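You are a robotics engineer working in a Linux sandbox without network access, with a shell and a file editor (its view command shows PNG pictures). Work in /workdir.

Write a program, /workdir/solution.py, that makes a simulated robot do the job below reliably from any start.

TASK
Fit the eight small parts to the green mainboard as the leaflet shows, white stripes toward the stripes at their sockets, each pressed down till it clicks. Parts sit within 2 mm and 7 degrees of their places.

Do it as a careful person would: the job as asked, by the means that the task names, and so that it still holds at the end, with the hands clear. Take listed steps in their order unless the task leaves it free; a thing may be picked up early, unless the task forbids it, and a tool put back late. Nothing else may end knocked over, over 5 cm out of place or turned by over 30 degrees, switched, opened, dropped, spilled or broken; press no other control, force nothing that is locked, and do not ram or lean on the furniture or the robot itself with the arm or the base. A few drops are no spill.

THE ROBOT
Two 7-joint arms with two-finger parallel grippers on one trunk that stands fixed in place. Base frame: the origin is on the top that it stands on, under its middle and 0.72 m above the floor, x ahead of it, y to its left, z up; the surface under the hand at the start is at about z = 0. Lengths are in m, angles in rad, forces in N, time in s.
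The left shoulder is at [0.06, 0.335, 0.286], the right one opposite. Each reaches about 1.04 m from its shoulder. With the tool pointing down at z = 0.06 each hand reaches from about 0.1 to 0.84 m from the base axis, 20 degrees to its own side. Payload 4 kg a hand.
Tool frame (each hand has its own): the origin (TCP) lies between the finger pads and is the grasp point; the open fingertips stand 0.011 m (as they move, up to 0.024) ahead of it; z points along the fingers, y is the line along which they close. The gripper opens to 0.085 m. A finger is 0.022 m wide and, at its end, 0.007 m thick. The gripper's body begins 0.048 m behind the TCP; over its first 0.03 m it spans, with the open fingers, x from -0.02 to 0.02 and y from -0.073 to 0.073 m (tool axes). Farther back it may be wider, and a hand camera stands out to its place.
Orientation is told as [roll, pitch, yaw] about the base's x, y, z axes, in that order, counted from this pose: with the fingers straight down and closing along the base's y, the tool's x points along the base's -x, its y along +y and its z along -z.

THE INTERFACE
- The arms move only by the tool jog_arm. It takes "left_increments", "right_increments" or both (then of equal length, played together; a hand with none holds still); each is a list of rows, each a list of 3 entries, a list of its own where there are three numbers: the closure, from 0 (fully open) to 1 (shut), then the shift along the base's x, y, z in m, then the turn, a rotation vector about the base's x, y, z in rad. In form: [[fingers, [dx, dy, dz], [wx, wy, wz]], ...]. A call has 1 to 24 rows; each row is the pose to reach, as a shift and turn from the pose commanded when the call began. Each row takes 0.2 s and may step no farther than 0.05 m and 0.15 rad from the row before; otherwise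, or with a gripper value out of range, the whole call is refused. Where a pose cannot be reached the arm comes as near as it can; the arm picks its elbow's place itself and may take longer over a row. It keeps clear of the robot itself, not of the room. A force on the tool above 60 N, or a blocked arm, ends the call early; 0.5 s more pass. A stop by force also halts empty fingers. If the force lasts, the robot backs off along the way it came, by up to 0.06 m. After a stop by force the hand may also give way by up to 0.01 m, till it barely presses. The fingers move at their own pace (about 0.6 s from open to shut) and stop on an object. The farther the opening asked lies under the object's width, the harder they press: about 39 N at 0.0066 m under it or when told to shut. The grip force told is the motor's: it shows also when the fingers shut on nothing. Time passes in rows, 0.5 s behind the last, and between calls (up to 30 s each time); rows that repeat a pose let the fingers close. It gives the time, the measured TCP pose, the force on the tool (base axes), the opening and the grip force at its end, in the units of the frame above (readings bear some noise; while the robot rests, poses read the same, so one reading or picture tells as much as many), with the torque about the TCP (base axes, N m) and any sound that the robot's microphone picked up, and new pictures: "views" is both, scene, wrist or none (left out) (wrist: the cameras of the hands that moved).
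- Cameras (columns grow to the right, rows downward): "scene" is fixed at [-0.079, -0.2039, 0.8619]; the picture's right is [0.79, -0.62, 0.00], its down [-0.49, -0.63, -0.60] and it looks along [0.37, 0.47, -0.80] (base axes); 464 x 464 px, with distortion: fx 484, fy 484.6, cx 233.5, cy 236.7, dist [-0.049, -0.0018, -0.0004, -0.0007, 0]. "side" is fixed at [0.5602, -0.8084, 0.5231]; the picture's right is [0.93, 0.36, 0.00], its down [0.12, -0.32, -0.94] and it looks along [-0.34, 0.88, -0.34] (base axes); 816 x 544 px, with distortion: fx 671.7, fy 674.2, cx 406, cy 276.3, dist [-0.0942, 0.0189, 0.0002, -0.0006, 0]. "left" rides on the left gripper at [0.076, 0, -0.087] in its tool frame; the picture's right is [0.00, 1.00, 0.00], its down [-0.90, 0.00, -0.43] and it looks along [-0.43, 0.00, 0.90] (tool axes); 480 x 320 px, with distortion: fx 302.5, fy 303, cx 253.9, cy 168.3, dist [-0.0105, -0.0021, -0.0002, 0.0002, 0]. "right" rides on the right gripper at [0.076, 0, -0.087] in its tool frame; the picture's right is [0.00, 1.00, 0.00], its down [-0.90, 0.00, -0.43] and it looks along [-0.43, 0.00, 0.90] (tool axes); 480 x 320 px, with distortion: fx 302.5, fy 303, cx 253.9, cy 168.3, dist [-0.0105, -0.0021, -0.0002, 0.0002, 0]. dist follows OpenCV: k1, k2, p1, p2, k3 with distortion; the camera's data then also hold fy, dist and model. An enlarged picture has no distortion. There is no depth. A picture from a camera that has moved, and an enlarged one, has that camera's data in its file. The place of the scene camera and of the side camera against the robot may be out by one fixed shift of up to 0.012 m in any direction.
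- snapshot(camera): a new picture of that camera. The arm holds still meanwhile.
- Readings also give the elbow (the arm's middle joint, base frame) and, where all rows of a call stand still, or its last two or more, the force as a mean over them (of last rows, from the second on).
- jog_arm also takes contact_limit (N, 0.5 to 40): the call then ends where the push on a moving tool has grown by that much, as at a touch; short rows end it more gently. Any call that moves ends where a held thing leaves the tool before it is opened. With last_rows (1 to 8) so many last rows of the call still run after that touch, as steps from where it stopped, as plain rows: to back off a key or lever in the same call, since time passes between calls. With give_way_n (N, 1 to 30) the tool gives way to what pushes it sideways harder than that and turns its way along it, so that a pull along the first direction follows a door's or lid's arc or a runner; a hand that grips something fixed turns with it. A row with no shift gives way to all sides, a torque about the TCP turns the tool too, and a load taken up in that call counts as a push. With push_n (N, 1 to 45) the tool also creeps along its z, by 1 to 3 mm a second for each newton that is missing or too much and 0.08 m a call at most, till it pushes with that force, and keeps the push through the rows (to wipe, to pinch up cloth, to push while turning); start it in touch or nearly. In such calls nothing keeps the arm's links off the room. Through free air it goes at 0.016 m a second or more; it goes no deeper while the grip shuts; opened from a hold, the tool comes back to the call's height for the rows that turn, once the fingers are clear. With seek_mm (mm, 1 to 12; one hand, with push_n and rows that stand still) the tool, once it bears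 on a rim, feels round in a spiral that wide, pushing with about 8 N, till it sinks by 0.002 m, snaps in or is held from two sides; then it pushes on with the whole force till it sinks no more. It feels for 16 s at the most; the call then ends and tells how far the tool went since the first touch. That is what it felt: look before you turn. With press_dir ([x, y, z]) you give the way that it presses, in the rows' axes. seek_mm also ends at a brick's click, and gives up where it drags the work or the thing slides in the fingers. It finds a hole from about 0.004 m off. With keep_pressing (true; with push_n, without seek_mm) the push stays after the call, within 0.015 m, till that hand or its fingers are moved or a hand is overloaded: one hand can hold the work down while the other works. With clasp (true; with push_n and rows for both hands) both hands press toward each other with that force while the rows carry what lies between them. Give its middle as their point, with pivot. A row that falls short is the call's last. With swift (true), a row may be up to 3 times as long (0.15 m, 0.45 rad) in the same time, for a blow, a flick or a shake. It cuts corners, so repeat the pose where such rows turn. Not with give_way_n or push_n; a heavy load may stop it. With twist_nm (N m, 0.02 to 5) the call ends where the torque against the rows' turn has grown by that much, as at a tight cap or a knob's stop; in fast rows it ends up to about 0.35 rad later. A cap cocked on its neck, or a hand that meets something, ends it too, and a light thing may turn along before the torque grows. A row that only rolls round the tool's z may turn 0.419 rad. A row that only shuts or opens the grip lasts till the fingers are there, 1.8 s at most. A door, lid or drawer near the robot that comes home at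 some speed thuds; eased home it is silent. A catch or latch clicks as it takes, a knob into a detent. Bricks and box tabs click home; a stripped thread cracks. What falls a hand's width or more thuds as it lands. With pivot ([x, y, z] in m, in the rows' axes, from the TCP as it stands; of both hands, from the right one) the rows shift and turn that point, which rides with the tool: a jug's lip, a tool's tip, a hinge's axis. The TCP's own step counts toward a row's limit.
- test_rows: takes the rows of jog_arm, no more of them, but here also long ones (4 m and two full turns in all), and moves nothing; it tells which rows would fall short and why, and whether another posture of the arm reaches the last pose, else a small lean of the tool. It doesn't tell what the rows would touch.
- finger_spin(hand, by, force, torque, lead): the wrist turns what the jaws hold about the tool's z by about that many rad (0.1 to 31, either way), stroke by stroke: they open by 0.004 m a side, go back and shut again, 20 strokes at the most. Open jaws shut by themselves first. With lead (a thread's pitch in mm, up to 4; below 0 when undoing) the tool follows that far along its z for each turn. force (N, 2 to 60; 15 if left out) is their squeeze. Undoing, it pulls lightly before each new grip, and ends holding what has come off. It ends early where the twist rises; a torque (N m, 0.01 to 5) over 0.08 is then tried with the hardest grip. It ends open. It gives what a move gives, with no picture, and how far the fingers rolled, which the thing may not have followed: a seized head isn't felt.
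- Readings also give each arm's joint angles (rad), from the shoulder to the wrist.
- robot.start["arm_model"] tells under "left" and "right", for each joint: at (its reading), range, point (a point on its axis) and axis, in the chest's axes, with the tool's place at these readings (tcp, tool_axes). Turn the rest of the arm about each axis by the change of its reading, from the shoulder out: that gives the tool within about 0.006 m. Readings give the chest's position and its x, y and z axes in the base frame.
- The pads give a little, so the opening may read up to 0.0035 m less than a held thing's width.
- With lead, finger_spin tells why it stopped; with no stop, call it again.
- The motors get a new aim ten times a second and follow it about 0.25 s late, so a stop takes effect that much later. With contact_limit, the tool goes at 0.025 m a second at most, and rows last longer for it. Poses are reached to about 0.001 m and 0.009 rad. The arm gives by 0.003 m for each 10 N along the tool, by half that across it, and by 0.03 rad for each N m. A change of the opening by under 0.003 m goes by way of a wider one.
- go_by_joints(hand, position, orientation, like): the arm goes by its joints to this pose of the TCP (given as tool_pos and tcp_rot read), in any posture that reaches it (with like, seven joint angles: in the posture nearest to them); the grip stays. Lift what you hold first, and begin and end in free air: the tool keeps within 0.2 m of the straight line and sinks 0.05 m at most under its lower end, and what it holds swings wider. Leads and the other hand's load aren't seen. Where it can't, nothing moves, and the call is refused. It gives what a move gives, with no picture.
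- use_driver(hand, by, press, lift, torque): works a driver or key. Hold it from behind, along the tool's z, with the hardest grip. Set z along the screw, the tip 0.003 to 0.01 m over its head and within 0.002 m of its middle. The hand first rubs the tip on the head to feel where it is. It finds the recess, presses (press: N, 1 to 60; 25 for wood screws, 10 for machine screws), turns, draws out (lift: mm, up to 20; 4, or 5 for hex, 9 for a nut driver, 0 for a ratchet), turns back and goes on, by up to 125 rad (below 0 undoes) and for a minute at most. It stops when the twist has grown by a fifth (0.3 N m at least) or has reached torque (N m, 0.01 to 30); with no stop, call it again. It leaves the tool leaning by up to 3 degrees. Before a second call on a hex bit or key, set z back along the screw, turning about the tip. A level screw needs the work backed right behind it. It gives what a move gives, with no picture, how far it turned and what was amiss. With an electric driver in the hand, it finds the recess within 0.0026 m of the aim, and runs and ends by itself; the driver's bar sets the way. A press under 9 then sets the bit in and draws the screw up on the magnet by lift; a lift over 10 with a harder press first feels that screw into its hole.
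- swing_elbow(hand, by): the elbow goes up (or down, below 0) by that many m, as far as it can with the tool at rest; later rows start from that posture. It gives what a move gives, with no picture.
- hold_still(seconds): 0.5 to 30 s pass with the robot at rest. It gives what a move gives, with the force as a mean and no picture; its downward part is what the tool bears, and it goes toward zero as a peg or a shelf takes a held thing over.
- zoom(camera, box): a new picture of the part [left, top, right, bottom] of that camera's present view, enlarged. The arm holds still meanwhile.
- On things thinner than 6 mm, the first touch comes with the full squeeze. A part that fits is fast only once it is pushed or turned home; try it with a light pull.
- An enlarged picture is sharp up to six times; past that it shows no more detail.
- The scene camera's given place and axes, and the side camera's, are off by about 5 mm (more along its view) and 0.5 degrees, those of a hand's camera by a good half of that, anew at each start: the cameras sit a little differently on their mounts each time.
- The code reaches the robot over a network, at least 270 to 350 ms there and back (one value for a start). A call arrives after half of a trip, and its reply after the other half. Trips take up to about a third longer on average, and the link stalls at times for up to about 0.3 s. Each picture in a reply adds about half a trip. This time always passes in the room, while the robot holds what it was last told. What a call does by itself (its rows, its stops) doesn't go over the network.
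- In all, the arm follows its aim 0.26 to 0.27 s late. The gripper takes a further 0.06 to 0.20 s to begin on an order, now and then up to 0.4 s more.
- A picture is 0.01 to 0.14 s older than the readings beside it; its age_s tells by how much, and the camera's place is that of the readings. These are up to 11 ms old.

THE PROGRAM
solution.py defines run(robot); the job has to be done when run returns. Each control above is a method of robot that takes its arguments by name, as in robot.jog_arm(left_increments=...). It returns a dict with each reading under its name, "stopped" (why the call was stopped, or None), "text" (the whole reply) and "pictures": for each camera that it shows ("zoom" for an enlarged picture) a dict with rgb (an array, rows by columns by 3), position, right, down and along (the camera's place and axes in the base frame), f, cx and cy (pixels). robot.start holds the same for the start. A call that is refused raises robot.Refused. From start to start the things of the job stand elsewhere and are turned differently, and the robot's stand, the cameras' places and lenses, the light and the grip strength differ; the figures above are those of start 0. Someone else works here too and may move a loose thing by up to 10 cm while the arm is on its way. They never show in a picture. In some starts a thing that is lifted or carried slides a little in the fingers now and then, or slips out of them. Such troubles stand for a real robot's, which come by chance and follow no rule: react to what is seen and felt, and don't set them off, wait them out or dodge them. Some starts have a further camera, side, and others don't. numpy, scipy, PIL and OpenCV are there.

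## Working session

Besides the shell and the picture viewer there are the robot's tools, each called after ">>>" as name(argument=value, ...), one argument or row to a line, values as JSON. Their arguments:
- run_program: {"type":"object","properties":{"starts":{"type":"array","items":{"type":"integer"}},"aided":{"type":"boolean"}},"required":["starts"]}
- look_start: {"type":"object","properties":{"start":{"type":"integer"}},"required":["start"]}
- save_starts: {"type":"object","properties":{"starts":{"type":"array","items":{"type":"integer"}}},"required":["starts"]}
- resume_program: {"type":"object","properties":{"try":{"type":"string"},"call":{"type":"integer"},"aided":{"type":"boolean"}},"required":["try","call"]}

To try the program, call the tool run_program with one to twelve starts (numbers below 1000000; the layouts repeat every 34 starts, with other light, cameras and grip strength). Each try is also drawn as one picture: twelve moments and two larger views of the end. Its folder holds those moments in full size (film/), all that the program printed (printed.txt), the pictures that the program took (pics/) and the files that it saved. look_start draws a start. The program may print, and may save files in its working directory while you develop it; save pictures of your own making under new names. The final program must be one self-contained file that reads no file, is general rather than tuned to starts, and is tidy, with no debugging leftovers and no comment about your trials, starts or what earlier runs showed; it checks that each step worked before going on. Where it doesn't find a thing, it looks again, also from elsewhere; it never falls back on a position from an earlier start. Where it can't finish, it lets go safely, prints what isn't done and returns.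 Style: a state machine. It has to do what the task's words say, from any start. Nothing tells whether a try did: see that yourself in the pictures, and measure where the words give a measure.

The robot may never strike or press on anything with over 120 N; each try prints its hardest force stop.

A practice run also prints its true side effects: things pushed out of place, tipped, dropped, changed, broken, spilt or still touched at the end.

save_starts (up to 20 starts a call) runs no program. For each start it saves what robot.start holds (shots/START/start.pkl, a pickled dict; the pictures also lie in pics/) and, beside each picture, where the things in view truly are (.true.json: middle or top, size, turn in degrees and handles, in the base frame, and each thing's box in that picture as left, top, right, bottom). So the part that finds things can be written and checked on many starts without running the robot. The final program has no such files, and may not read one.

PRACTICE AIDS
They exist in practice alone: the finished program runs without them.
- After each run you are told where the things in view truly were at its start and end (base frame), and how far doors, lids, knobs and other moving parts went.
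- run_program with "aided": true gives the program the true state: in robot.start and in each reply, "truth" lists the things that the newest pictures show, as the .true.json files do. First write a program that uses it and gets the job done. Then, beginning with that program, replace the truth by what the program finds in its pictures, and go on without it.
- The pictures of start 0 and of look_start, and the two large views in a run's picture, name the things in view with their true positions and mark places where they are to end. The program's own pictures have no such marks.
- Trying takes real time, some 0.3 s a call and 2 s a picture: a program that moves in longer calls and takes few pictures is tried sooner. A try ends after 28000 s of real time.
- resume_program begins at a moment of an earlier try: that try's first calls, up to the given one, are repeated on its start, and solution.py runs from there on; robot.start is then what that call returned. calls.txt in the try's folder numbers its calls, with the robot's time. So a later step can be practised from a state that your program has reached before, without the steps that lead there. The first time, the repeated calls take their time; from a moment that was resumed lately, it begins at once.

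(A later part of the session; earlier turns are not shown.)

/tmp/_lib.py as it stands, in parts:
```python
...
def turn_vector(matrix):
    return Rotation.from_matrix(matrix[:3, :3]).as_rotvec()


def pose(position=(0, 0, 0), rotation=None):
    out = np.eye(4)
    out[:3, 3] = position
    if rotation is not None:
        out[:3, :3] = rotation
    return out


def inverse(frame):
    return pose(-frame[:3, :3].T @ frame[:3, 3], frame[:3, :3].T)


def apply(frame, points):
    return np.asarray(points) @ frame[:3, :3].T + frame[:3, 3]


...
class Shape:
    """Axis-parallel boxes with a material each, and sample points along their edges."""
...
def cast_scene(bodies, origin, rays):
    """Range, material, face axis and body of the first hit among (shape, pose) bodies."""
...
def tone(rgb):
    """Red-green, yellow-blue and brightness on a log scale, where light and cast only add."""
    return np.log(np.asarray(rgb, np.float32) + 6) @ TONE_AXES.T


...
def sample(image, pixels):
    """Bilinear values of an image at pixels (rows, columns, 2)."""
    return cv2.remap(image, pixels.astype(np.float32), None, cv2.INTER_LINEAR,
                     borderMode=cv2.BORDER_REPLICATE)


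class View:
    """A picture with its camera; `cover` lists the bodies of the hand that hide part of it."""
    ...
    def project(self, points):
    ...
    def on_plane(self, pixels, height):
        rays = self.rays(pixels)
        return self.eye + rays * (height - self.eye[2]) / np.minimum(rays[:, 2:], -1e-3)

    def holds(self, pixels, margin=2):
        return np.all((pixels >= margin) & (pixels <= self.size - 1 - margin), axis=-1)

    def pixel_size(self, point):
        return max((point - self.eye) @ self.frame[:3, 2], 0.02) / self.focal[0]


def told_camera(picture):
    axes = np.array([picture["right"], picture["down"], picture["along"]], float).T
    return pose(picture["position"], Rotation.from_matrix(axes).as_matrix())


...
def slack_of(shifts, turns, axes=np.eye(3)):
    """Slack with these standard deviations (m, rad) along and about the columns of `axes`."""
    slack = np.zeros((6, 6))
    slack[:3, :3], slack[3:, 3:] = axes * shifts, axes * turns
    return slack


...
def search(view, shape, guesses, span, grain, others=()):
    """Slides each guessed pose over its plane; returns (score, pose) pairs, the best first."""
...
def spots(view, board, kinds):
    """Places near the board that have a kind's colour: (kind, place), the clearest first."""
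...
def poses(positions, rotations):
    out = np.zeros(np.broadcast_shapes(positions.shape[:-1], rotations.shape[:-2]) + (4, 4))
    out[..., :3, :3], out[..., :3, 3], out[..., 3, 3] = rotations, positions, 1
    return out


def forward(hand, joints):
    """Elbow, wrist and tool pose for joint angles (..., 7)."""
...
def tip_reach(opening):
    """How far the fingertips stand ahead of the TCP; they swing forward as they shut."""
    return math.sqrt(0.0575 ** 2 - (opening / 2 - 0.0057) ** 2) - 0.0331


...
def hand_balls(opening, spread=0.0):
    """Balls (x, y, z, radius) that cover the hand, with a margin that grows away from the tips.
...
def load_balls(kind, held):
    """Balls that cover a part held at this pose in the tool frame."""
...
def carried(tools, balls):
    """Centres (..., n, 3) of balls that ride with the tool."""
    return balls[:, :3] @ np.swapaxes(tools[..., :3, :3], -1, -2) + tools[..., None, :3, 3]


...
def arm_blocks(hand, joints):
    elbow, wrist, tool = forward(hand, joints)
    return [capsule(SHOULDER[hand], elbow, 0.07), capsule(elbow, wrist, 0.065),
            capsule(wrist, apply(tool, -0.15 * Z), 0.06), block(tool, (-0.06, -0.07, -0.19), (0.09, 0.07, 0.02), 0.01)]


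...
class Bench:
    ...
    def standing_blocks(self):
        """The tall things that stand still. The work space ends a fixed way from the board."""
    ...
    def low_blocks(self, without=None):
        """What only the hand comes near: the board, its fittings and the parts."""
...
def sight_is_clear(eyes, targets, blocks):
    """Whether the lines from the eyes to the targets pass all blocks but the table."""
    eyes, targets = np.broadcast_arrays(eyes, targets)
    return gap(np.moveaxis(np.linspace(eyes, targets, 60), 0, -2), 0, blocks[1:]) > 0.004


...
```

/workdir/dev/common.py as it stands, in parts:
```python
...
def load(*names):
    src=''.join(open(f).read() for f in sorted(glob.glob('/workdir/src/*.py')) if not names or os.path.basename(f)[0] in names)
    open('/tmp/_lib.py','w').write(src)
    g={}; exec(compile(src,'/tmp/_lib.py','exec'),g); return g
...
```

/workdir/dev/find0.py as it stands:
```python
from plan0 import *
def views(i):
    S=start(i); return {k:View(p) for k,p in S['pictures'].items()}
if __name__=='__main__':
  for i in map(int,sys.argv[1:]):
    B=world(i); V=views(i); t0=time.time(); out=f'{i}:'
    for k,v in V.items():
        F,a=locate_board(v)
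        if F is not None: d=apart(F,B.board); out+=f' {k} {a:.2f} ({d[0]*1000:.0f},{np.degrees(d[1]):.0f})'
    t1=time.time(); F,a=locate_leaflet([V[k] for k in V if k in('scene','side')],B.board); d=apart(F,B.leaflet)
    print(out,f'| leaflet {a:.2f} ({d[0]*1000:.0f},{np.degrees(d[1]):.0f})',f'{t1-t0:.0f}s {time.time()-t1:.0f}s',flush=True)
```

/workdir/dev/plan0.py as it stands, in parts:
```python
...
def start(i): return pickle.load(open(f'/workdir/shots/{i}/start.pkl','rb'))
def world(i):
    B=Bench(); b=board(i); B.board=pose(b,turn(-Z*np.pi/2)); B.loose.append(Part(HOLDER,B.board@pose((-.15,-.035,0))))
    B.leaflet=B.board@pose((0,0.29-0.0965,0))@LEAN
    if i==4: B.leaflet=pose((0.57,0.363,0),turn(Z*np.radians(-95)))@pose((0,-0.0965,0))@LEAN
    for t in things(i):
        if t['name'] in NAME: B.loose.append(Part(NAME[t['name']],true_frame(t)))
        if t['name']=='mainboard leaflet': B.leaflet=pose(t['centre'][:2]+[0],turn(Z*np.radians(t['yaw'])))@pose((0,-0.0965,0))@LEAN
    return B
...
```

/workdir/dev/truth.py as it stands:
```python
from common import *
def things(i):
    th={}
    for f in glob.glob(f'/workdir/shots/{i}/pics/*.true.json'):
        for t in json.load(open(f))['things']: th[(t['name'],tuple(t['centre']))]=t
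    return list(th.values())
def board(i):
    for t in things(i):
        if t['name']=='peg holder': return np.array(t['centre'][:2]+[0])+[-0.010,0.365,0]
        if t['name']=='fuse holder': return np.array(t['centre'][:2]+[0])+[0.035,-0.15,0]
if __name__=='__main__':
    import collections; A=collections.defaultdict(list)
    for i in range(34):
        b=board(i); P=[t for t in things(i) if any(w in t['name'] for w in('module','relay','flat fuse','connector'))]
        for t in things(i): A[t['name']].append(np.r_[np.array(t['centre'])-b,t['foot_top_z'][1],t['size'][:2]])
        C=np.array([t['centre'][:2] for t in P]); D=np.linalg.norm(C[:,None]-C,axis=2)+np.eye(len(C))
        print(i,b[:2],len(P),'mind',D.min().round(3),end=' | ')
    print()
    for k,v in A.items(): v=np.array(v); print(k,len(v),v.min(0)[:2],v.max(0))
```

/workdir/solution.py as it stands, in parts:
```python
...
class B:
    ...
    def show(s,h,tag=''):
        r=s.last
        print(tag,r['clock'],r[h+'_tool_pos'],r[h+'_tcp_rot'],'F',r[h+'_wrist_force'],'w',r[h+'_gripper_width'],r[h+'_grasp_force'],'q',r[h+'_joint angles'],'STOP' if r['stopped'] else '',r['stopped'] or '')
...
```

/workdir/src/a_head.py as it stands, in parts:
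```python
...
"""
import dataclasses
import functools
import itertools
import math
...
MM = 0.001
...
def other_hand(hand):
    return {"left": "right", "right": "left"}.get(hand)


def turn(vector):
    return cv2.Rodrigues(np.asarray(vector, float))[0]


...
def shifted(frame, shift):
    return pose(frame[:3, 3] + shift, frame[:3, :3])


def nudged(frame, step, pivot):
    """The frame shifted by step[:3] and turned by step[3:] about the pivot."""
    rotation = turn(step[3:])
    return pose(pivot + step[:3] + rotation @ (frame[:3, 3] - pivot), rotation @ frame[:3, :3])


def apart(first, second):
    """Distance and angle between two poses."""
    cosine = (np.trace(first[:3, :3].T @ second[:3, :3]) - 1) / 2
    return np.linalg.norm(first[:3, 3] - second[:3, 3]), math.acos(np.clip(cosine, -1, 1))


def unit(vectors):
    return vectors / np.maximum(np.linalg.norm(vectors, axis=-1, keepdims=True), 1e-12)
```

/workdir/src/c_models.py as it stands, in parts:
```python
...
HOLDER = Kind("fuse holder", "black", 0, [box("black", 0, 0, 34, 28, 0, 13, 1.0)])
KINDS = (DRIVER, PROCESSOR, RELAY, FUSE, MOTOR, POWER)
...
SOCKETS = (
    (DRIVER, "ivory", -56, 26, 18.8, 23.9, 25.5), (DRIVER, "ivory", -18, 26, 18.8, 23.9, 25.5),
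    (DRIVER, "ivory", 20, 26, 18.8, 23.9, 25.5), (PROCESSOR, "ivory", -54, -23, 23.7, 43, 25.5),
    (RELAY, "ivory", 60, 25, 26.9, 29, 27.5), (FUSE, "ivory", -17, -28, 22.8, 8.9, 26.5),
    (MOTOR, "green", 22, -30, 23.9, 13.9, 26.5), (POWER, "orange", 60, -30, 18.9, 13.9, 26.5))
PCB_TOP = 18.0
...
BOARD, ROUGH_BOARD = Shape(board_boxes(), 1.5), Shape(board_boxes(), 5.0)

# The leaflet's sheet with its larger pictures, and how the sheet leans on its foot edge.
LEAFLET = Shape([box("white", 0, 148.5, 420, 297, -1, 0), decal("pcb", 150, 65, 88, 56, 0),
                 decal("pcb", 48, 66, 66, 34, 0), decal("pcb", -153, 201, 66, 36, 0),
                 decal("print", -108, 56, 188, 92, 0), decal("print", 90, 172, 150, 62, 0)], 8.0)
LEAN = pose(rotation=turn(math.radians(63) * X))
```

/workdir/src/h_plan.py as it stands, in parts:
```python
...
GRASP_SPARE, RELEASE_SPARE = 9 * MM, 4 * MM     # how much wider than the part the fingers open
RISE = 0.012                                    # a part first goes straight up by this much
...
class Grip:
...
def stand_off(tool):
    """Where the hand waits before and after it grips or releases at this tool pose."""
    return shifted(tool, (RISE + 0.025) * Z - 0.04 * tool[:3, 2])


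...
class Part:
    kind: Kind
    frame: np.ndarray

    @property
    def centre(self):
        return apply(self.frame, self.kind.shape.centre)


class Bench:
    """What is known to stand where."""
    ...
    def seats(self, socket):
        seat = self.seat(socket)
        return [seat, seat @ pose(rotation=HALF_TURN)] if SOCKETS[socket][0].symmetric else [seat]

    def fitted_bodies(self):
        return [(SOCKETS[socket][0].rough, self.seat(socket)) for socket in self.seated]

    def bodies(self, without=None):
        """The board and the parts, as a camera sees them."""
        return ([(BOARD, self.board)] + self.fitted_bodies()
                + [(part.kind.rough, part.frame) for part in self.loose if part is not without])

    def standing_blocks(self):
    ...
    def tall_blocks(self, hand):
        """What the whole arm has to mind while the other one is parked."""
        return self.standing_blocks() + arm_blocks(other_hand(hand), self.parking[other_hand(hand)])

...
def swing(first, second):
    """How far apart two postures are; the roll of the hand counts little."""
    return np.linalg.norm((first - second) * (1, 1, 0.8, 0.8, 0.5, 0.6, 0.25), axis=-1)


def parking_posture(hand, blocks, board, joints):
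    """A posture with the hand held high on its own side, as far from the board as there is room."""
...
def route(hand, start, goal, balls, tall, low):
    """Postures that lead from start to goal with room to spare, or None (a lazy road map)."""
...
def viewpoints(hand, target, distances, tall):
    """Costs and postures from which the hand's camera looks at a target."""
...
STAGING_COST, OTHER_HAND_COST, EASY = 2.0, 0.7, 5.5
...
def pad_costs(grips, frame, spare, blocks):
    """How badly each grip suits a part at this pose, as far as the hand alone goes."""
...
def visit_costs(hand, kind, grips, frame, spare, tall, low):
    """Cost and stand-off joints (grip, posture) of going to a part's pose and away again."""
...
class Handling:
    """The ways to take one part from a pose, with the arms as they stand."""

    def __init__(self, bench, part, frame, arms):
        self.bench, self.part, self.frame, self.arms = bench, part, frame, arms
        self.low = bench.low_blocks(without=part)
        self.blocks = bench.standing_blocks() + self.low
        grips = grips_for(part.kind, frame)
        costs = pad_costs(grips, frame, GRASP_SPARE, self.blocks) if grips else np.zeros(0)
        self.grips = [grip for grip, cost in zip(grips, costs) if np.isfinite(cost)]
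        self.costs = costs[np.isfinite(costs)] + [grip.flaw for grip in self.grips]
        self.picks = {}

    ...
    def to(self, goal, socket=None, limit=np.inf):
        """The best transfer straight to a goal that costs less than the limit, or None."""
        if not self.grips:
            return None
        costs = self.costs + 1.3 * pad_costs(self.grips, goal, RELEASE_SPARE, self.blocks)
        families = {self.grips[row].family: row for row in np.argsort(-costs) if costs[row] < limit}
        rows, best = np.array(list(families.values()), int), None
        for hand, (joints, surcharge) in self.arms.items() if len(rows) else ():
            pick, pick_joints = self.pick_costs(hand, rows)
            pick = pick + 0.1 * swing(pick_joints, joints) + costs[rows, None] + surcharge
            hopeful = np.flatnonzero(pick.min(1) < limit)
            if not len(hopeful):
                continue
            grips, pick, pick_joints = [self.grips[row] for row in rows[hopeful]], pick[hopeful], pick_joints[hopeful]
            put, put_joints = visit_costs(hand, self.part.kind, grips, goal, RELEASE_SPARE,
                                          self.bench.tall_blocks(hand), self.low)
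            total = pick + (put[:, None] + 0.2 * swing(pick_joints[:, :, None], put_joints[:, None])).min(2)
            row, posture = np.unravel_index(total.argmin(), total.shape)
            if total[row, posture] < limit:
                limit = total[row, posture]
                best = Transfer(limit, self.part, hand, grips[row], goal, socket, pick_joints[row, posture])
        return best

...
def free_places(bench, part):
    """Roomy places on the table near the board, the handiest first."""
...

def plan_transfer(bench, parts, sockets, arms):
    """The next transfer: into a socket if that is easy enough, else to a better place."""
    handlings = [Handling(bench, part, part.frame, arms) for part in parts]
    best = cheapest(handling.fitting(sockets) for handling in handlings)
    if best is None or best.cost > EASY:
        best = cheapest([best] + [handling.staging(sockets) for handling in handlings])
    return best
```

View /workdir/view/a.png

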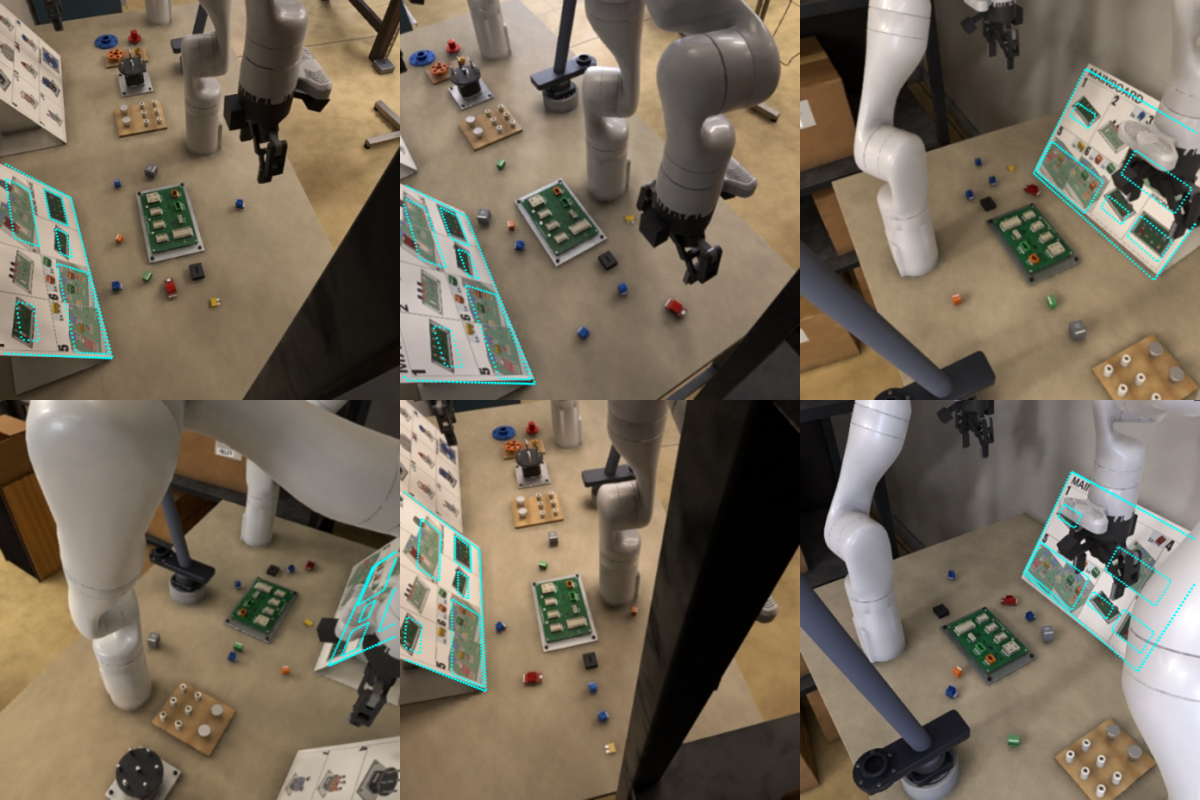

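```bash
cd /workdir; export OMP_NUM_THREADS=1 OPENBLAS_NUM_THREADS=1; cat > dev/find2.py <<'E'
from find0 import *
import collections
hit=collections.defaultdict(list); false=collections.defaultdict(list); D=collections.defaultdict(list)
for i in range(34):
    B=world(i); S=start(i); V=views(i)
    blocks=B.standing_blocks()+[b for h in HANDS for b in arm_blocks(h,np.array(S[h+'_joint angles']))[:3]]
    for k,v in V.items():
        if k=='side': continue
        sp=spots(v,B.board,KINDS+(HOLDER,))
        sp=[(kd,p) for kd,p in sp if gap(p[None],0,B.standing_blocks()[1:]+B.low_blocks()[:1])>0 and sight_is_clear(v.eye,p+0.01*Z,blocks) and abs(apply(inverse(B.board),p)[1])<.36]
        seen=[tuple(t['centre']) for t in json.load(open(f'shots/{i}/pics/000_{k}.true.json'))['things']]
        for p in B.loose:
            if not any(np.linalg.norm(np.array(c)-p.centre)<.006 for c in seen) or not sight_is_clear(v.eye,p.centre+.01*Z,blocks) or not v.holds(v.project(p.centre),6): continue
            d=min([np.linalg.norm((q-p.centre)[:2]) for kd,q in sp if kd is p.kind],default=1)
            hit[k=='scene',p.kind.name].append(d)
            if d>.03: print('miss',i,k,p.kind.name,end='; ')
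            t=tone(sample(v.rgb,v.project(p.centre+np.random.normal(0,.002,(5,5,3)))).mean((0,1)))-np.median(tone(sample(v.rgb,v.project(p.centre+np.random.uniform(-.06,.06,(15,15,3))*(1,1,0)))),axis=(0,1)); D[p.kind].append(t)
        for kd in KINDS+(HOLDER,): false[k=='scene',kd.name].append(sum(kd is a and min([np.linalg.norm((q-p.centre)[:2]) for p in B.loose if p.kind is kd],default=1)>.03 for a,q in sp))
print()
for k in sorted(hit): d=np.array(hit[k]); print(k,len(d),'found',(d<.03).sum(),'err',np.percentile(d[d<.03]*1000,[50,90]),'false',np.mean(false[k]).round(2),max(false[k]))
for k,v in D.items(): print(k.name,TONES[MATERIAL[k.colour]]-TONES[0],np.median(v,0),np.std(v,0))
E
python3 dev/find2.py
```

```text
miss 1 right relay; miss 7 scene fuse holder; miss 7 scene driver module; miss 7 scene driver module; miss 7 scene driver module; miss 7 scene processor module; miss 7 scene flat fuse; miss 12 scene processor module; miss 16 scene relay; miss 18 scene relay; miss 22 scene driver module; miss 22 scene relay; miss 23 scene relay; miss 23 scene motor connector; miss 24 scene relay; miss 27 scene motor connector; miss 27 scene power connector; miss 28 scene relay; miss 30 scene driver module; miss 30 left relay; miss 33 left relay; 
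(False, 'driver module') 52 found 52 err [3.606 7.035] false 0.0 0
(False, 'flat fuse') 13 found 13 err [ 6.    11.021] false 0.07 3
(False, 'fuse holder') 2 found 2 err [3.18  3.934] false 1.46 9
(False, 'motor connector') 16 found 16 err [ 5.894 12.649] false 2.79 12
(False, 'power connector') 13 found 13 err [5.    8.159] false 0.34 3
(False, 'processor module') 17 found 17 err [3.162 7.694] false 0.0 0
(False, 'relay') 18 found 15 err [7.    9.683] false 1.85 12
(True, 'driver module') 81 found 76 err [ 9.46  23.769] false 0.18 3
(True, 'flat fuse') 28 found 27 err [ 9.22  18.242] false 1.24 3
(True, 'fuse holder') 13 found 12 err [ 9.772 20.166] false 2.21 5
(True, 'motor connector') 29 found 27 err [ 7.81  19.671] false 9.21 12
(True, 'power connector') 25 found 24 err [ 8.395 19.847] false 1.94 7
(True, 'processor module') 27 found 25 err [ 9.487 25.371] false 0.03 1
(True, 'relay') 30 found 24 err [ 8.206 19.362] false 5.38 9
driver module [-0.762 -1.174 -0.585] [-0.443 -0.922 -0.646] [0.261 0.417 0.265]
processor module [ 1.32   0.574 -0.943] [ 1.256  0.68  -1.153] [0.475 0.273 0.374]
relay [-0.113 -0.295 -0.444] [-0.079 -0.229 -0.178] [0.032 0.084 0.315]
flat fuse [ 0.078  1.31  -0.265] [ 0.066  0.567 -0.168] [0.044 0.502 0.119]
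motor connector [-0.952  0.072 -0.5  ] [-0.346 -0.01  -0.293] [0.21  0.064 0.301]
power connector [ 0.551  1.003 -0.399] [ 0.328  0.327 -0.25 ] [0.176 0.314 0.287]
fuse holder [-0.092 -0.244 -1.377] [-0.057 -0.18  -1.056] [0.033 0.094 0.392]
```

```bash
cd /workdir; export OMP_NUM_THREADS=1 OPENBLAS_NUM_THREADS=1; cat > /tmp/c.py <<'E'
import sys; sys.path.insert(0,'dev')
from plan0 import *
def tool(r,h): return pose(r[h+'_tool_pos'],Rotation.from_euler('xyz',r[h+'_tcp_rot']).as_matrix()@TOOL_DOWN)
def d6(M): D=inverse(NOMINAL_MOUNT)@M; return np.r_[D[:3,3],turn_vector(D)]*1000
A=np.array([d6(inverse(tool(start(i),h))@told_camera(start(i)['pictures'][h])) for i in range(34) for h in HANDS]); print(A.mean(0),A.std(0),np.abs(A).max(0))
L=pickle.load(open('runs/006_start0/log.pkl','rb'))
A=np.array([d6(inverse(tool(e['read'],'right'))@told_camera(e['pic'])) for e in L if e['cam']=='right']); print(A.mean(0),A.std(0),np.abs(A).max(0)); print(A[:12])
print({k:v for k,v in L[1]['pic'].items() if k!='rgb'}); print({k:v for k,v in L[0]['pic'].items() if k!='rgb'}); print(L[0]['read']['text'])
print([ (round(start(i)['pictures']['left']['f']),start(i)['pictures']['left']['rgb'].shape,start(i)['pictures']['scene']['rgb'].shape) for i in range(0,34,5)])
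E
python3 /tmp/c.py; head -20 runs/008_start4/calls.txt | cut -c1-200; grep -n "seek" -A1 runs/008_start4/printed.txt | cut -c1-500
```

```text
[-0.033 -0.426 -0.037  0.393 -0.057  0.074] [0.951 0.827 0.554 0.876 0.886 0.91 ] [2.    2.283 1.329 2.74  2.168 2.105]
[-0.292 -0.946  0.238  0.494 -0.115  0.463] [1.002 0.723 0.448 0.946 0.868 0.964] [1.701 2.197 1.367 2.493 2.099 2.188]
[[-1.445 -1.399  0.182 -0.298  1.11   1.666]
 [-1.445 -1.498  0.082 -0.598  1.31   1.717]
 [-1.446 -1.398 -0.018 -0.698  1.31   1.718]
 [-1.445 -1.398  0.082 -0.598  1.16   1.717]
 [-1.445 -1.399  0.182 -0.598  1.11   1.667]
 [-0.769 -1.291  0.214  1.587 -0.506  1.75 ]
 [-0.669 -1.334  0.305  1.943 -0.719  1.753]
 [-0.77  -1.376  0.395  2.034 -0.814  1.732]
 [-0.669 -1.334  0.305  1.988 -0.769  1.753]
 [-0.769 -1.334  0.305  2.034 -0.719  1.753]
 [-1.019 -1.568 -0.221  1.561 -0.885  1.01 ]
 [-1.019 -1.504 -0.144  1.81  -0.917  0.921]]
{'position': array([0.246, 0.199, 0.211]), 'right': array([-0.   ,  1.   , -0.002]), 'down': array([1.   , 0.   , 0.006]), 'along': array([ 0.006, -0.002, -1.   ]), 'f': 892.6, 'cx': 461.9, 'cy': 267.3, 'age_s': 0.035}
{'position': array([0.246, 0.199, 0.211]), 'right': array([-0.   ,  1.   , -0.003]), 'down': array([1.   , 0.   , 0.005]), 'along': array([ 0.005, -0.003, -1.   ]), 'f': 302.5, 'cx': 253.9, 'cy': 168.3, 'fy': 303.0, 'dist': array([-0.011, -0.002, -0.   ,  0.   ,  0.   ]), 'model': 'radial', 'age_s': 0.023}
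clock: 8.2
left_tool_pos: [0.2999, 0.6001, 0.2495]
left_tcp_rot: [0.0, 0.007, 0.004]
left_wrist_force: [-0.3, -0.1, -0.5]
left_ft_torque: [0.0, 0.04, -0.02]
left_gripper_width: 0.0853
left_grasp_force: 0.0
left_joint angles: [-0.86, 0.194, -0.019, 1.838, 0.01, 1.115, -2.309]
left_elbow: [0.1085, 0.3944, 0.702]
right_tool_pos: [0.2794, 0.2004, 0.0997]
right_tcp_rot: [-0.004, 0.44, 0.0]
right_wrist_force: [0.2, 0.3, -0.1]
right_ft_torque: [0.01, -0.02, 0.0]
right_gripper_width: 0.0852
right_grasp_force: 0.1
right_joint angles: [0.958, 0.998, -0.063, 1.018, -0.318, 1.386, 2.243]
right_elbow: [0.2664, -0.043, 0.5148]
chest position: [-0.0001, -0.0001, 0.2859]
chest axes: [[1.0, 0.0, 0.0], [0.0, 1.0, 0.0], [0.0, 0.0, 1.0]]
[(302, (320, 480, 3), (464, 464, 3)), (302, (320, 480, 3), (464, 464, 3)), (302, (320, 480, 3), (464, 464, 3)), (302, (320, 480, 3), (464, 464, 3)), (302, (320, 480, 3), (464, 464, 3)), (302, (320, 480, 3), (464, 464, 3)), (302, (320, 480, 3), (464, 464, 3))]
1 2.1 s go_by_joints
2 3.8 s go_by_joints
3 4.8 s jog_arm
4 5.8 s jog_arm
5 6.8 s jog_arm
6 7.8 s jog_arm
7 8.8 s jog_arm
8 9.8 s jog_arm
9 10.8 s jog_arm
10 11.8 s jog_arm
11 12.8 s jog_arm
12 13.8 s jog_arm
13 14.8 s jog_arm
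14 15.8 s jog_arm
15 16.9 s jog_arm
16 17.9 s jog_arm
17 18.9 s jog_arm
18 19.9 s jog_arm
19 20.9 s jog_arm
20 21.9 s jog_arm
60:seek 94.2 [272.9 195.   51.8] [0.005, -0.01, -0.004] F [0.4, -0.3, 1.0] w 0.0153 28.4 stopped in row 3 (ri
61-   >> ['the right tool went since the first touch: [-0.0038, -0.0014, -0.0067]', 'heard: snap', 'stopped in row 3 (right hand): it sank and bears again, or is held from two sides; the commanded pose is now the measured one'] ['stopped', 'text', 'clock', 'the right tool went since the first touch', 'heard', 'stopped in row 3 (right hand)', 'truth', 'pictures']
--
72:seek 129.9 [280.6 308.9  55.3] [-0.007, 0.002, 3.14] F [-0.3, -0.9, 1.1] w 0.0187 29.0 stopped in row 3 (ri
73-   >> ['the right tool went since the first touch: [-0.0005, -0.0005, -0.0054]', 'heard: snap', 'stopped in row 3 (right hand): it sank and bears again, or is held from two sides; the commanded pose is now the measured one'] ['stopped', 'text', 'clock', 'the right tool went since the first touch', 'heard', 'stopped in row 3 (right hand)', 'truth', 'pictures']
```

```bash
cd /workdir; export OMP_NUM_THREADS=1 OPENBLAS_NUM_THREADS=1; cat > src/f_find.py <<'E'
# ---------------------------------------------------------------- finding things

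FINE = np.array([2, 1, 0.6]) * MM
SEARCH_AREA = ((-0.45, 0.38), (-0.36, 0.34))    # about the board, in its frame


def top_down(view, frame, area, pitch):
    """A grid of points in a frame's plane, their tones in the view, and which are in the picture."""
    grid = np.meshgrid(*[np.arange(low, high, pitch) for low, high in area], [0.0])
    points = apply(frame, np.stack(grid, -1)[:, :, 0])
    pixels = view.project(points)
    inside = view.holds(pixels) & ((points - view.eye) @ view.frame[:3, 2] > 0.03)
    return points, tone(sample(view.rgb, pixels)), inside


def peaks(response, window, least):
    """Cells where the response is the highest within the window, the strongest first."""
    response, cells = response.copy(), []
    while response.max() > least and len(cells) < 25:
        row, column = np.unravel_index(response.argmax(), response.shape)
        cells.append((row, column))
        response[max(row - window, 0):row + window + 1, max(column - window, 0):column + window + 1] = 0
    return cells


def best_fit(fits):
    return max(fits, key=lambda fit: fit[1], default=(None, 0.0))


def refit_board(view, guess, span, others=()):
    """The board's pose near a guess and how well it agrees."""
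    turns = [guess @ pose(rotation=turn(yaw * Z)) for yaw in (0, -0.04, 0.04)]
    guess = search(view, ROUGH_BOARD, turns, span, 0.0015, others)[0][1]
    slack = slack_of([0.008, 0.008, 0.005], [0.012, 0.012, 0.04])
    return fit_edges([view], BOARD, guess, slack, np.array([4, 2.5, 1.5, 1]) * MM, others)


def locate_board(view):
    """The board's pose, sought at the greenest patches of a view, and how well it agrees."""
    points, tones, inside = top_down(view, pose(PCB_TOP * MM * Z), ((-0.3, 1), (-1, 1)), 0.005)
    if not inside.any():
        return None, 0.0
    green = inside & (tones[..., 0] < np.median(tones[inside, 0]) - 0.4) & (tones[..., 2] > 2.8)
    slack, fits = slack_of([0.008, 0.008, 0.003], [0.006, 0.006, 0.06]), []
    for cell in peaks(cv2.GaussianBlur(green.astype(np.float32), (0, 0), 8), 20, 0.12)[:4]:
        turns = [pose(points[cell] * (1, 1, 0), turn(yaw * Z)) for yaw in np.radians(np.arange(0, 360, 6))]
        fits += [fit_edges([view], BOARD, guess, slack, np.array([5, 3, 2]) * MM)
                 for _, guess in search(view, ROUGH_BOARD, turns, 0.04, 0.0025)[:3]]
        if best_fit(fits)[1] > 0.45:
            break
    return best_fit(fits)


def locate_leaflet(views, board):
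    """The pose of the leaflet that leans behind the board and how well it agrees."""
    turns = [board @ pose((x, y, 0), turn(yaw * Z)) @ LEAN
             for x in np.arange(-0.15, 0.16, 0.06) for y in (0.14, 0.2, 0.26) for yaw in np.arange(-0.3, 0.31, 0.1)]
    showing = [view for view in views if view.holds(view.project(apply(board @ pose(0.2 * Y) @ LEAN, LEAFLET.points))).mean() > 0.2]
    guesses = [frame for view in showing[:3] for _, frame in search(view, LEAFLET, turns, 0.04, 0.006)[:4]]
    slack = slack_of([0.02, 0.02, 0.003], [0.01, 0.01, 0.06])
    return best_fit(fit_edges(views, LEAFLET, guess, slack, np.array([14, 8, 5]) * MM) for guess in guesses)


def likeness(difference, wanted):
    """How much a difference of tones from the ground is like the wanted one (0 to 1)."""
    weights = np.array([1, 1, 0.22])
    difference, wanted = difference * weights, wanted * weights
    square = np.sum(wanted ** 2, axis=-1)
    along = np.sum(difference * wanted, axis=-1) / (square + 1e-6)
    cosine = np.sum(unit(difference) * unit(wanted), axis=-1)
    return np.clip(2.5 * along - 0.5, 0, 1) * np.clip(3.5 - along, 0, 1) * np.exp((cosine - 1) / 0.07) * (square > 0.05)


def spots(view, board, bodies, screens):
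    """Where a view differs from the known bodies toward a kind's colour: (kind, place), clearest first.

    Nothing is sought behind the screens.
    """
    points, tones, inside = top_down(view, shifted(board, 0.012 * Z), SEARCH_AREA, 0.002)
    _, material, _, body = cast_scene(bodies + screens + view.cover, view.eye, unit(points[inside] - view.eye))
    expected, hidden = np.zeros(inside.shape, int), ~inside
    expected[inside], hidden[inside] = material, body >= len(bodies)
    table = ~hidden & (expected == MATERIAL["table"]) & (np.abs(apply(inverse(board), points)[..., 1]) < 0.25)
    if table.sum() < 400:
        return []
    cast = np.median(tones[table], axis=0) - TONES[MATERIAL["table"]]
    found = []
    for kind in KINDS + (HOLDER,):
        like = likeness(tones - cast - TONES[expected], TONES[MATERIAL[kind.colour]] - TONES[expected])
        like = like * ~cv2.dilate(np.uint8(hidden | (expected == MATERIAL[kind.colour])), np.ones((3, 3))).astype(bool)
        near, around = (cv2.GaussianBlur(like, (0, 0), size / 0.002) for size in (kind.shape.radius / 4, 0.025))
        response = near - 1.5 * around
        found += [(response[cell], kind, points[cell]) for cell in peaks(response, 10, 0.15)]
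    return [(kind, place) for _, kind, place in sorted(found, key=lambda spot: -spot[0])]


def distinct(results, count):
    """The best poses of a search that differ clearly in their turn."""
    frames = []
    for _, frame in results:
        if len(frames) < count and all(apart(frame, other)[1] > 0.3 for other in frames):
            frames.append(frame)
    return frames


def locate_part(view, kind, place, grounds, others):
    """The pose of a part seen near a place, resting at one of these heights, and how well it agrees."""
    fits, raised = [], max(grounds) > 0
    slack = slack_of([0.003, 0.003, 0.006], [0.25, 0.25, 0.15]) if raised else \
        slack_of([0.003, 0.003, 0.0002], [0.002, 0.002, 0.15])
    for rests, favour in ((kind.rests[:1], 1.0), (kind.rests[1:], 0.88)):
        guesses = []
        for rest, ground in itertools.product(rests, grounds):
            foot = view.on_plane(view.project(place), ground + apply(rest, kind.shape.centre)[2])[0] * (1, 1, 0)
            guesses += [pose(foot + ground * Z, turn(yaw * Z)) @ rest for yaw in np.radians(np.arange(0, 360, 10))]
        frames = distinct(search(view, kind.rough, guesses, 0.011, 0.0008, others), 4 + len(rests))
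        if kind.symmetric:
            frames.append(nudged(frames[0], np.r_[0, 0, 0, math.pi * Z], apply(frames[0], kind.shape.centre)))
        for frame in frames:
            frame, agreement = fit_edges([view], kind.shape, frame, slack, np.r_[[3 * MM] * raised, FINE], others)
            fits.append((frame, favour * agreement))
        if best_fit(fits)[1] > 0.5 or best_fit(fits)[1] < 0.12:
            break
    return best_fit(fits)


def locate_held(view, kind, tool, held, others):
    """The pose of a part in the tool frame, sought near the last known one, and how well it agrees."""
    axes, guess = tool[:3, :3], tool @ held
    slack = slack_of([0.003, 0.0008, 0.003], [0.01, 0.12, 0.01], axes)
    fits = [fit_edges([view], kind.shape, guess, slack, FINE, others)]
    if fits[0][1] < 0.5:
        pinch = apply(tool, 0.016 * Z)
        guesses = [nudged(guess, np.r_[axes @ (x, 0, z), angle * axes[:, 1]], pinch)
                   for x in np.array([-4, 0, 4]) * MM for z in np.array([-4, 0, 4, 8]) * MM for angle in (-0.3, 0, 0.3)]
        rough = [fit_edges([view], kind.rough, frame, slack, [3 * MM, 1.5 * MM], others) for frame in guesses]
        fits += [fit_edges([view], kind.shape, frame, slack, FINE, others)
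                 for frame, _ in sorted(rough, key=lambda fit: -fit[1])[:3]]
    frame, agreement = best_fit(fits)
    return inverse(tool) @ frame, agreement


def calibrate_mount(sightings, board):
    """The camera's pose on the hand and the board's pose, from (tool pose, board in camera) pairs."""
    def varied(frame, step):
        return frame @ pose(step[:3], turn(step[3:]))

    def misfit(steps):
        mount, frame = varied(NOMINAL_MOUNT, steps[:6]), varied(board, steps[6:])
        errors = [inverse(frame) @ tool @ mount @ seen for tool, seen in sightings]
        return np.concatenate([np.r_[error[:3, 3] / 0.0003, turn_vector(error) / 0.004] for error in errors]
                              + [steps[:3] / 0.004, steps[3:6] / 0.008, [frame[2, 3] / 0.0005], frame[2, :2] / 0.002])

    result = least_squares(misfit, np.zeros(12), loss="soft_l1", f_scale=2.0, x_scale=0.001)
    scatter = np.abs(result.fun[:6 * len(sightings)]).max()
    return varied(NOMINAL_MOUNT, result.x[:6]), varied(board, result.x[6:]), scatter


E
cat > src/i_rig.py <<'E'
# ---------------------------------------------------------------- the robot


class Setback(Exception):
    """A step did not work."""


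def finger_shape(opening):
    """The fingers as the hand's camera sees them, a little oversize."""
    pad, tip = opening / 2 / MM, tip_reach(opening) / MM
    boxes = []
    for side in (-1, 1):
        boxes += [box("hand", 0, side * (pad + 3.8), 23, 8.4, tip - 40, tip + 0.5),
                  box("hand", 0, side * (pad + 10), 18, 9, tip - 40, tip - 3),
                  box("hand", 0, side * (pad + 20), 36, 42, -70, tip - 34)]
    return Shape(boxes, 100)


class Rig:
    """The robot's controls and cameras in terms of poses."""

    def __init__(self, robot):
        self.robot, self.reading = robot, robot.start
        self.aim = {hand: self.tool(hand) for hand in HANDS}
        self.closure = dict.fromkeys(HANDS, 0.0)
        self.pictures = dict(robot.start["pictures"])
        self.fixed_cameras = [name for name in ("scene", "side") if name in self.pictures]
        self.mount = dict.fromkeys(HANDS, NOMINAL_MOUNT)
        self.mount.update({name: told_camera(self.pictures[name]) for name in self.fixed_cameras})

    def tool(self, hand):
        rotation = Rotation.from_euler("xyz", self.reading[f"{hand}_tcp_rot"]).as_matrix()
        return pose(self.reading[f"{hand}_tool_pos"], rotation @ TOOL_DOWN)

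    def joints(self, hand):
        return np.array(self.reading[f"{hand}_joint angles"], float)

    def opening(self, hand):
        return float(np.clip(self.reading[f"{hand}_gripper_width"], 0, FULL_OPENING))

    def clicked(self):
        return any(word in str(self.reading.get("heard")) for word in ("snap", "click"))

    def command(self, control, hand, target, /, **arguments):
        """Makes a call that moves a hand to the target; returns why it stopped early, or None."""
        try:
            self.reading = control(**arguments)
        except self.robot.Refused as refusal:
            raise Setback(f"a move was refused: {refusal}") from refusal
        stopped = self.reading["stopped"]
        distance, angle = apart(self.tool(hand), target)
        self.aim[hand] = self.tool(hand) if stopped or distance > 0.006 or angle > 0.06 else target
        return stopped

    def jog(self, hand, waypoints, pace=0.02, **options):
        """Moves along straight lines through the poses, by at most `pace` a row."""
        origin = last = self.aim[hand]
        rows = []
        for target in waypoints:
            step = np.r_[target[:3, 3] - last[:3, 3], turn_vector(target @ inverse(last))]
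            count = math.ceil(max(np.linalg.norm(step[:3]) / pace, np.linalg.norm(step[3:]) / 0.1, 1))
            count = min(count, 24 // len(waypoints))
            for share in np.arange(1, count + 1) / count:
                frame = nudged(last, share * step, last[:3, 3])
                rows.append([self.closure[hand], (frame[:3, 3] - origin[:3, 3]).tolist(),
                             turn_vector(frame @ inverse(origin)).tolist()])
            last = target
        return self.command(self.robot.jog_arm, hand, last, **{f"{hand}_increments": rows}, **options)

    def set_opening(self, hand, opening):
        self.closure[hand] = float(np.clip(1 - opening / FULL_OPENING, 0, 1))
        self.jog(hand, [self.aim[hand]] * 3)

    def settle(self, hand, target, tolerance):
        """Corrects what is left between the measured pose and the target."""
        for gain in (0.8, 0.6, 0.5):
            tool = self.tool(hand)
            distance, angle = apart(tool, target)
            if distance < tolerance and angle < 0.02:
                return
            step = gain * np.r_[target[:3, 3] - tool[:3, 3], turn_vector(target @ inverse(tool))]
            if self.jog(hand, [nudged(self.aim[hand], step, self.aim[hand][:3, 3])], contact_limit=6):
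                return

    def press_down(self, hand, force, seek_mm):
        self.jog(hand, [self.aim[hand]] * 3, push_n=force, seek_mm=seek_mm, press_dir=[0, 0, -1])
        self.aim[hand] = self.tool(hand)

    def follow(self, hand, path):
        """Goes by the joints through the postures, in steps that keep the tool near its line."""
        for goal in path:
            start = self.joints(hand)
            count = math.ceil(max(swing(start, goal) / 1.1, abs(goal[6] - start[6]) / 2.8, 1))
            for joints in np.linspace(start, goal, count + 1)[1:]:
                tool = forward(hand, joints)[2]
                angles = Rotation.from_matrix(tool[:3, :3] @ TOOL_DOWN).as_euler("xyz")
                stopped = self.command(self.robot.go_by_joints, hand, tool, hand=hand, position=tool[:3, 3].tolist(),
                                       orientation=angles.tolist(), like=joints.tolist())
                if stopped:
                    raise Setback(f"a move was stopped: {stopped}")

    def view(self, camera, picture=None):
        """A picture of the camera as it stands now; by default its last whole one."""
        picture = picture or self.pictures[camera]
        if camera not in HANDS:
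            return View(picture, self.mount[camera])
        tool = self.tool(camera)
        return View(picture, tool @ self.mount[camera], [(finger_shape(self.opening(camera)), tool)])

    def snapshot(self, camera):
        self.pictures[camera] = self.robot.snapshot(camera=camera)["pictures"][camera]
        return self.view(camera)

    def zoom(self, camera, point, radius):
        """An enlarged picture that shows at least this radius about a point."""
        whole = self.view(camera)
        share = np.clip(2 * radius / whole.pixel_size(point) / whole.size.min(), 1 / 6, 1)
        half = share * whole.size / 2
        centre = np.clip(whole.project(point), half, whole.size - half)
        frame = np.rint(np.r_[centre - half, centre + half]).astype(int).tolist()
        return self.view(camera, self.robot.zoom(camera=camera, box=frame)["pictures"]["zoom"])


E
cat > src/j_job.py <<'E'
# ---------------------------------------------------------------- the job

FOUND, SHOWN = 0.3, 0.22    # the agreement that finds a thing, and that confirms an expected one
HOVER = 0.007               # the pins' height over the socket at the last look
MOST_SETBACKS = 9           # for one socket
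STATIONS = ((0, -0.02), (-0.22, 0), (0.17, 0), (-0.1, -0.15), (0.1, -0.15), (-0.1, 0.11), (0.1, 0.11),
            (-0.26, -0.17), (-0.28, 0.15), (0.25, -0.17), (0.26, 0.13), (-0.37, 0), (0, -0.26))

State = enum.Enum("State", "FIND_BOARD PARK CALIBRATE SURVEY CHOOSE REACH GRASP LIFT CARRY ALIGN INSERT "
                           "RELEASE CHECK SET_DOWN RECOVER FINISH DONE")


def level_distance(first, second):
    return np.linalg.norm((first - second)[:2])


class Job:
    """The state machine: each state is the method of its name and returns the next state."""

    def __init__(self, robot):
        self.rig, self.bench = Rig(robot), Bench()
        self.hand = None            # the hand at work; the other one is parked
        self.calibrated = set()
        self.move = None            # the transfer under way
        self.held = None            # the pose of its part in the tool frame, while it is held
        self.taken_at = None        # the tool's pose when it gripped the part
        self.lost_at = None
        self.presses = 0
        self.clicks = set()
        self.setbacks, self.shunned, self.false_spots = 0, [], []

    def run(self):
        state = State.FIND_BOARD
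        while state is not State.DONE:
            try:
                state = getattr(self, state.name.lower())()
            except Setback as setback:
                print(f"{state.name}: {setback}")
                self.setbacks += 1
                if self.move is not None:
                    self.shunned.append((self.move.hand, self.move.grip.family))
                if state is State.FINISH or self.setbacks > MOST_SETBACKS + 3:
                    state = State.DONE
                else:
                    state = State.RECOVER
        self.report()

    def report(self):
        left = [SOCKETS[socket][0].name for socket in self.open_sockets()]
        print("Not fitted: " + ", ".join(left) if left else "All eight parts are fitted.")

    # What is left to do.

    def open_sockets(self):
        return [socket for socket in range(len(SOCKETS)) if socket not in self.bench.seated]

    def loose(self, kind):
        return [part for part in self.bench.loose if part.kind is kind]

    def wanted(self, kind):
        """How many loose things of a kind there should be."""
        return 1 if kind is HOLDER else sum(SOCKETS[socket][0] is kind for socket in self.open_sockets())

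    def missing(self):
        return [kind for kind in KINDS if len(self.loose(kind)) < self.wanted(kind)]

    # Moving the arms.

    def blocks_now(self, hand):
        return self.bench.standing_blocks() + arm_blocks(other_hand(hand), self.rig.joints(other_hand(hand)))

    def travel(self, hand, joints, opening=None):
        """Takes an arm to a posture along a free route, with the fingers at this opening on arrival."""
        rig = self.rig
        balls = hand_balls(round(rig.opening(hand), 3))
        if self.held is not None:
            balls = np.vstack([balls, load_balls(self.move.part.kind, self.held)])
        low = self.bench.low_blocks() if self.bench.board is not None else []
        path = route(hand, rig.joints(hand), joints, balls, self.blocks_now(hand), low)
        if path is None:
            raise Setback("there is no free route")
        rig.follow(hand, path)
        if opening is not None and abs(rig.opening(hand) - opening) > 0.002:
            rig.set_opening(hand, opening)

    def employ(self, hand):
        """Makes this the hand at work and parks the other."""
        if self.hand not in (None, hand):
            self.travel(self.hand, self.bench.parking[self.hand])
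        self.hand = hand

    def look_at(self, hand, target, distances, unlike=()):
        """Points a hand's camera at a target, turned unlike the given tool poses; tells if it can."""
        cost, joints = viewpoints(hand, target, distances, self.bench.tall_blocks(hand))
        if not len(cost):
            return False
        cost = cost + 0.35 * swing(joints, self.rig.joints(hand))
        tools = forward(hand, joints)[2]
        for tool in unlike:
            cosine = (np.einsum("nij,ij->n", tools[:, :3, :3], tool[:3, :3]) - 1) / 2
            cost += 2.5 * np.exp(2 * (cosine - 1)) + np.exp(12 * (tools[:, 2, :3] @ tool[2, :3] - 1))
        self.employ(hand)
        self.travel(hand, joints[cost.argmin()], FULL_OPENING)
        return True

    def withdraw(self):
        """Takes the hand up and back to its stand-off."""
        tool = self.rig.aim[self.hand]
        if self.rig.jog(self.hand, [shifted(tool, RISE * Z), stand_off(tool)], pace=0.012):
            raise Setback("the hand was stopped on its way up")

    # Looking.

    def hidden(self, view, point):
        """Whether a point is out of the picture or behind the robot or something tall."""
        arms = [item for hand in HANDS for item in arm_blocks(hand, self.rig.joints(hand))
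                if gap(view.eye[None], 0, [item]) > 0]
        ray = unit(point - view.eye)[None]
        return (not view.holds(view.project(point), 0.012 / view.pixel_size(point))
                or not sight_is_clear(view.eye, point + 0.01 * Z, self.bench.standing_blocks() + arms)
                or np.isfinite(cast_scene(view.cover, view.eye, ray)[0][0]))

    def identify(self, camera, kind, place):
        """Looks closely at a place for a part of a kind; notes and returns it if it is there."""
        bench = self.bench
        view = self.rig.zoom(camera, place, kind.shape.radius + 0.016)
        frame, agreement = locate_part(view, kind, place, bench.grounds(place, kind), bench.bodies())
        if agreement < FOUND:
            self.false_spots.append((kind, place))
            return None
        part = Part(kind, frame, agreement)
        rivals = [other for other in bench.loose if np.linalg.norm(other.centre - part.centre) < 0.012]
        if any(other.agreement > agreement for other in rivals):
            return None
        bench.loose = [other for other in bench.loose if other not in rivals] + [part]
        if len(self.loose(kind)) > self.wanted(kind):
            bench.loose.remove(self.loose(kind)[0])
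        return part if part in bench.loose else None

    def take_stock(self, camera, around=None):
        """Brings the list of loose parts up to date with a new picture."""
        bench, view = self.bench, self.rig.snapshot(camera)
        screens = [(LEAFLET, bench.leaflet)]
        seen = [spot for spot in spots(view, bench.board, bench.bodies(), screens) if not self.hidden(view, spot[1])]
        for part in list(bench.loose):
            there = any(kind is part.kind and np.linalg.norm(view.project(place) - view.project(part.centre))
                        * view.pixel_size(place) < 0.6 * kind.shape.radius for kind, place in seen)
            if not there and part.kind is not HOLDER and not self.hidden(view, part.centre):
                bench.loose.remove(part)
                self.identify(camera, part.kind, part.centre)
        for kind, place in seen:
            known = any(level_distance(place, part.centre) < part.kind.shape.radius for part in bench.loose)
            tried = any(kind is other and level_distance(place, spot) < 0.015 for other, spot in self.false_spots)
            close = around is not None and level_distance(place, around) < 0.07 and self.wanted(kind)
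            if not known and not tried and (close or len(self.loose(kind)) < self.wanted(kind)):
                self.identify(camera, kind, place)
        return view

    def register(self, camera):
        """Corrects a fixed camera's pose so that it sees the board where the board is."""
        view = self.rig.zoom(camera, self.bench.board[:3, 3], 0.14)
        frame, agreement = refit_board(view, self.bench.board, 0.04, self.bench.fitted_bodies())
        if agreement > FOUND:
            self.rig.mount[camera] = shifted(view.frame, apply(self.bench.board, BOARD.centre) - apply(frame, BOARD.centre))
        return agreement > FOUND

    def look_in_hand(self):
        """Measures how the part sits in the fingers; returns the picture that showed it."""
        rig, kind = self.rig, self.move.part.kind
        if abs(rig.opening(self.hand) - self.move.grip.width) > 0.003:
            raise Setback(f"the {kind.name} has left its place in the fingers")
        tool = rig.tool(self.hand)
        view = rig.zoom(self.hand, apply(tool @ self.held, kind.shape.centre * (1, 1, 0.5)), kind.shape.radius + 0.014)
        held, agreement = locate_held(view, kind, tool, self.held, self.bench.bodies())
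        if agreement < SHOWN:
            raise Setback(f"the {kind.name} is not seen where it should be in the fingers")
        self.held = held
        return view

    def is_seated(self, socket):
        """Whether the hand's camera shows the part in its seat, the right way round."""
        kind, seat = SOCKETS[socket][0], self.bench.seat(socket)
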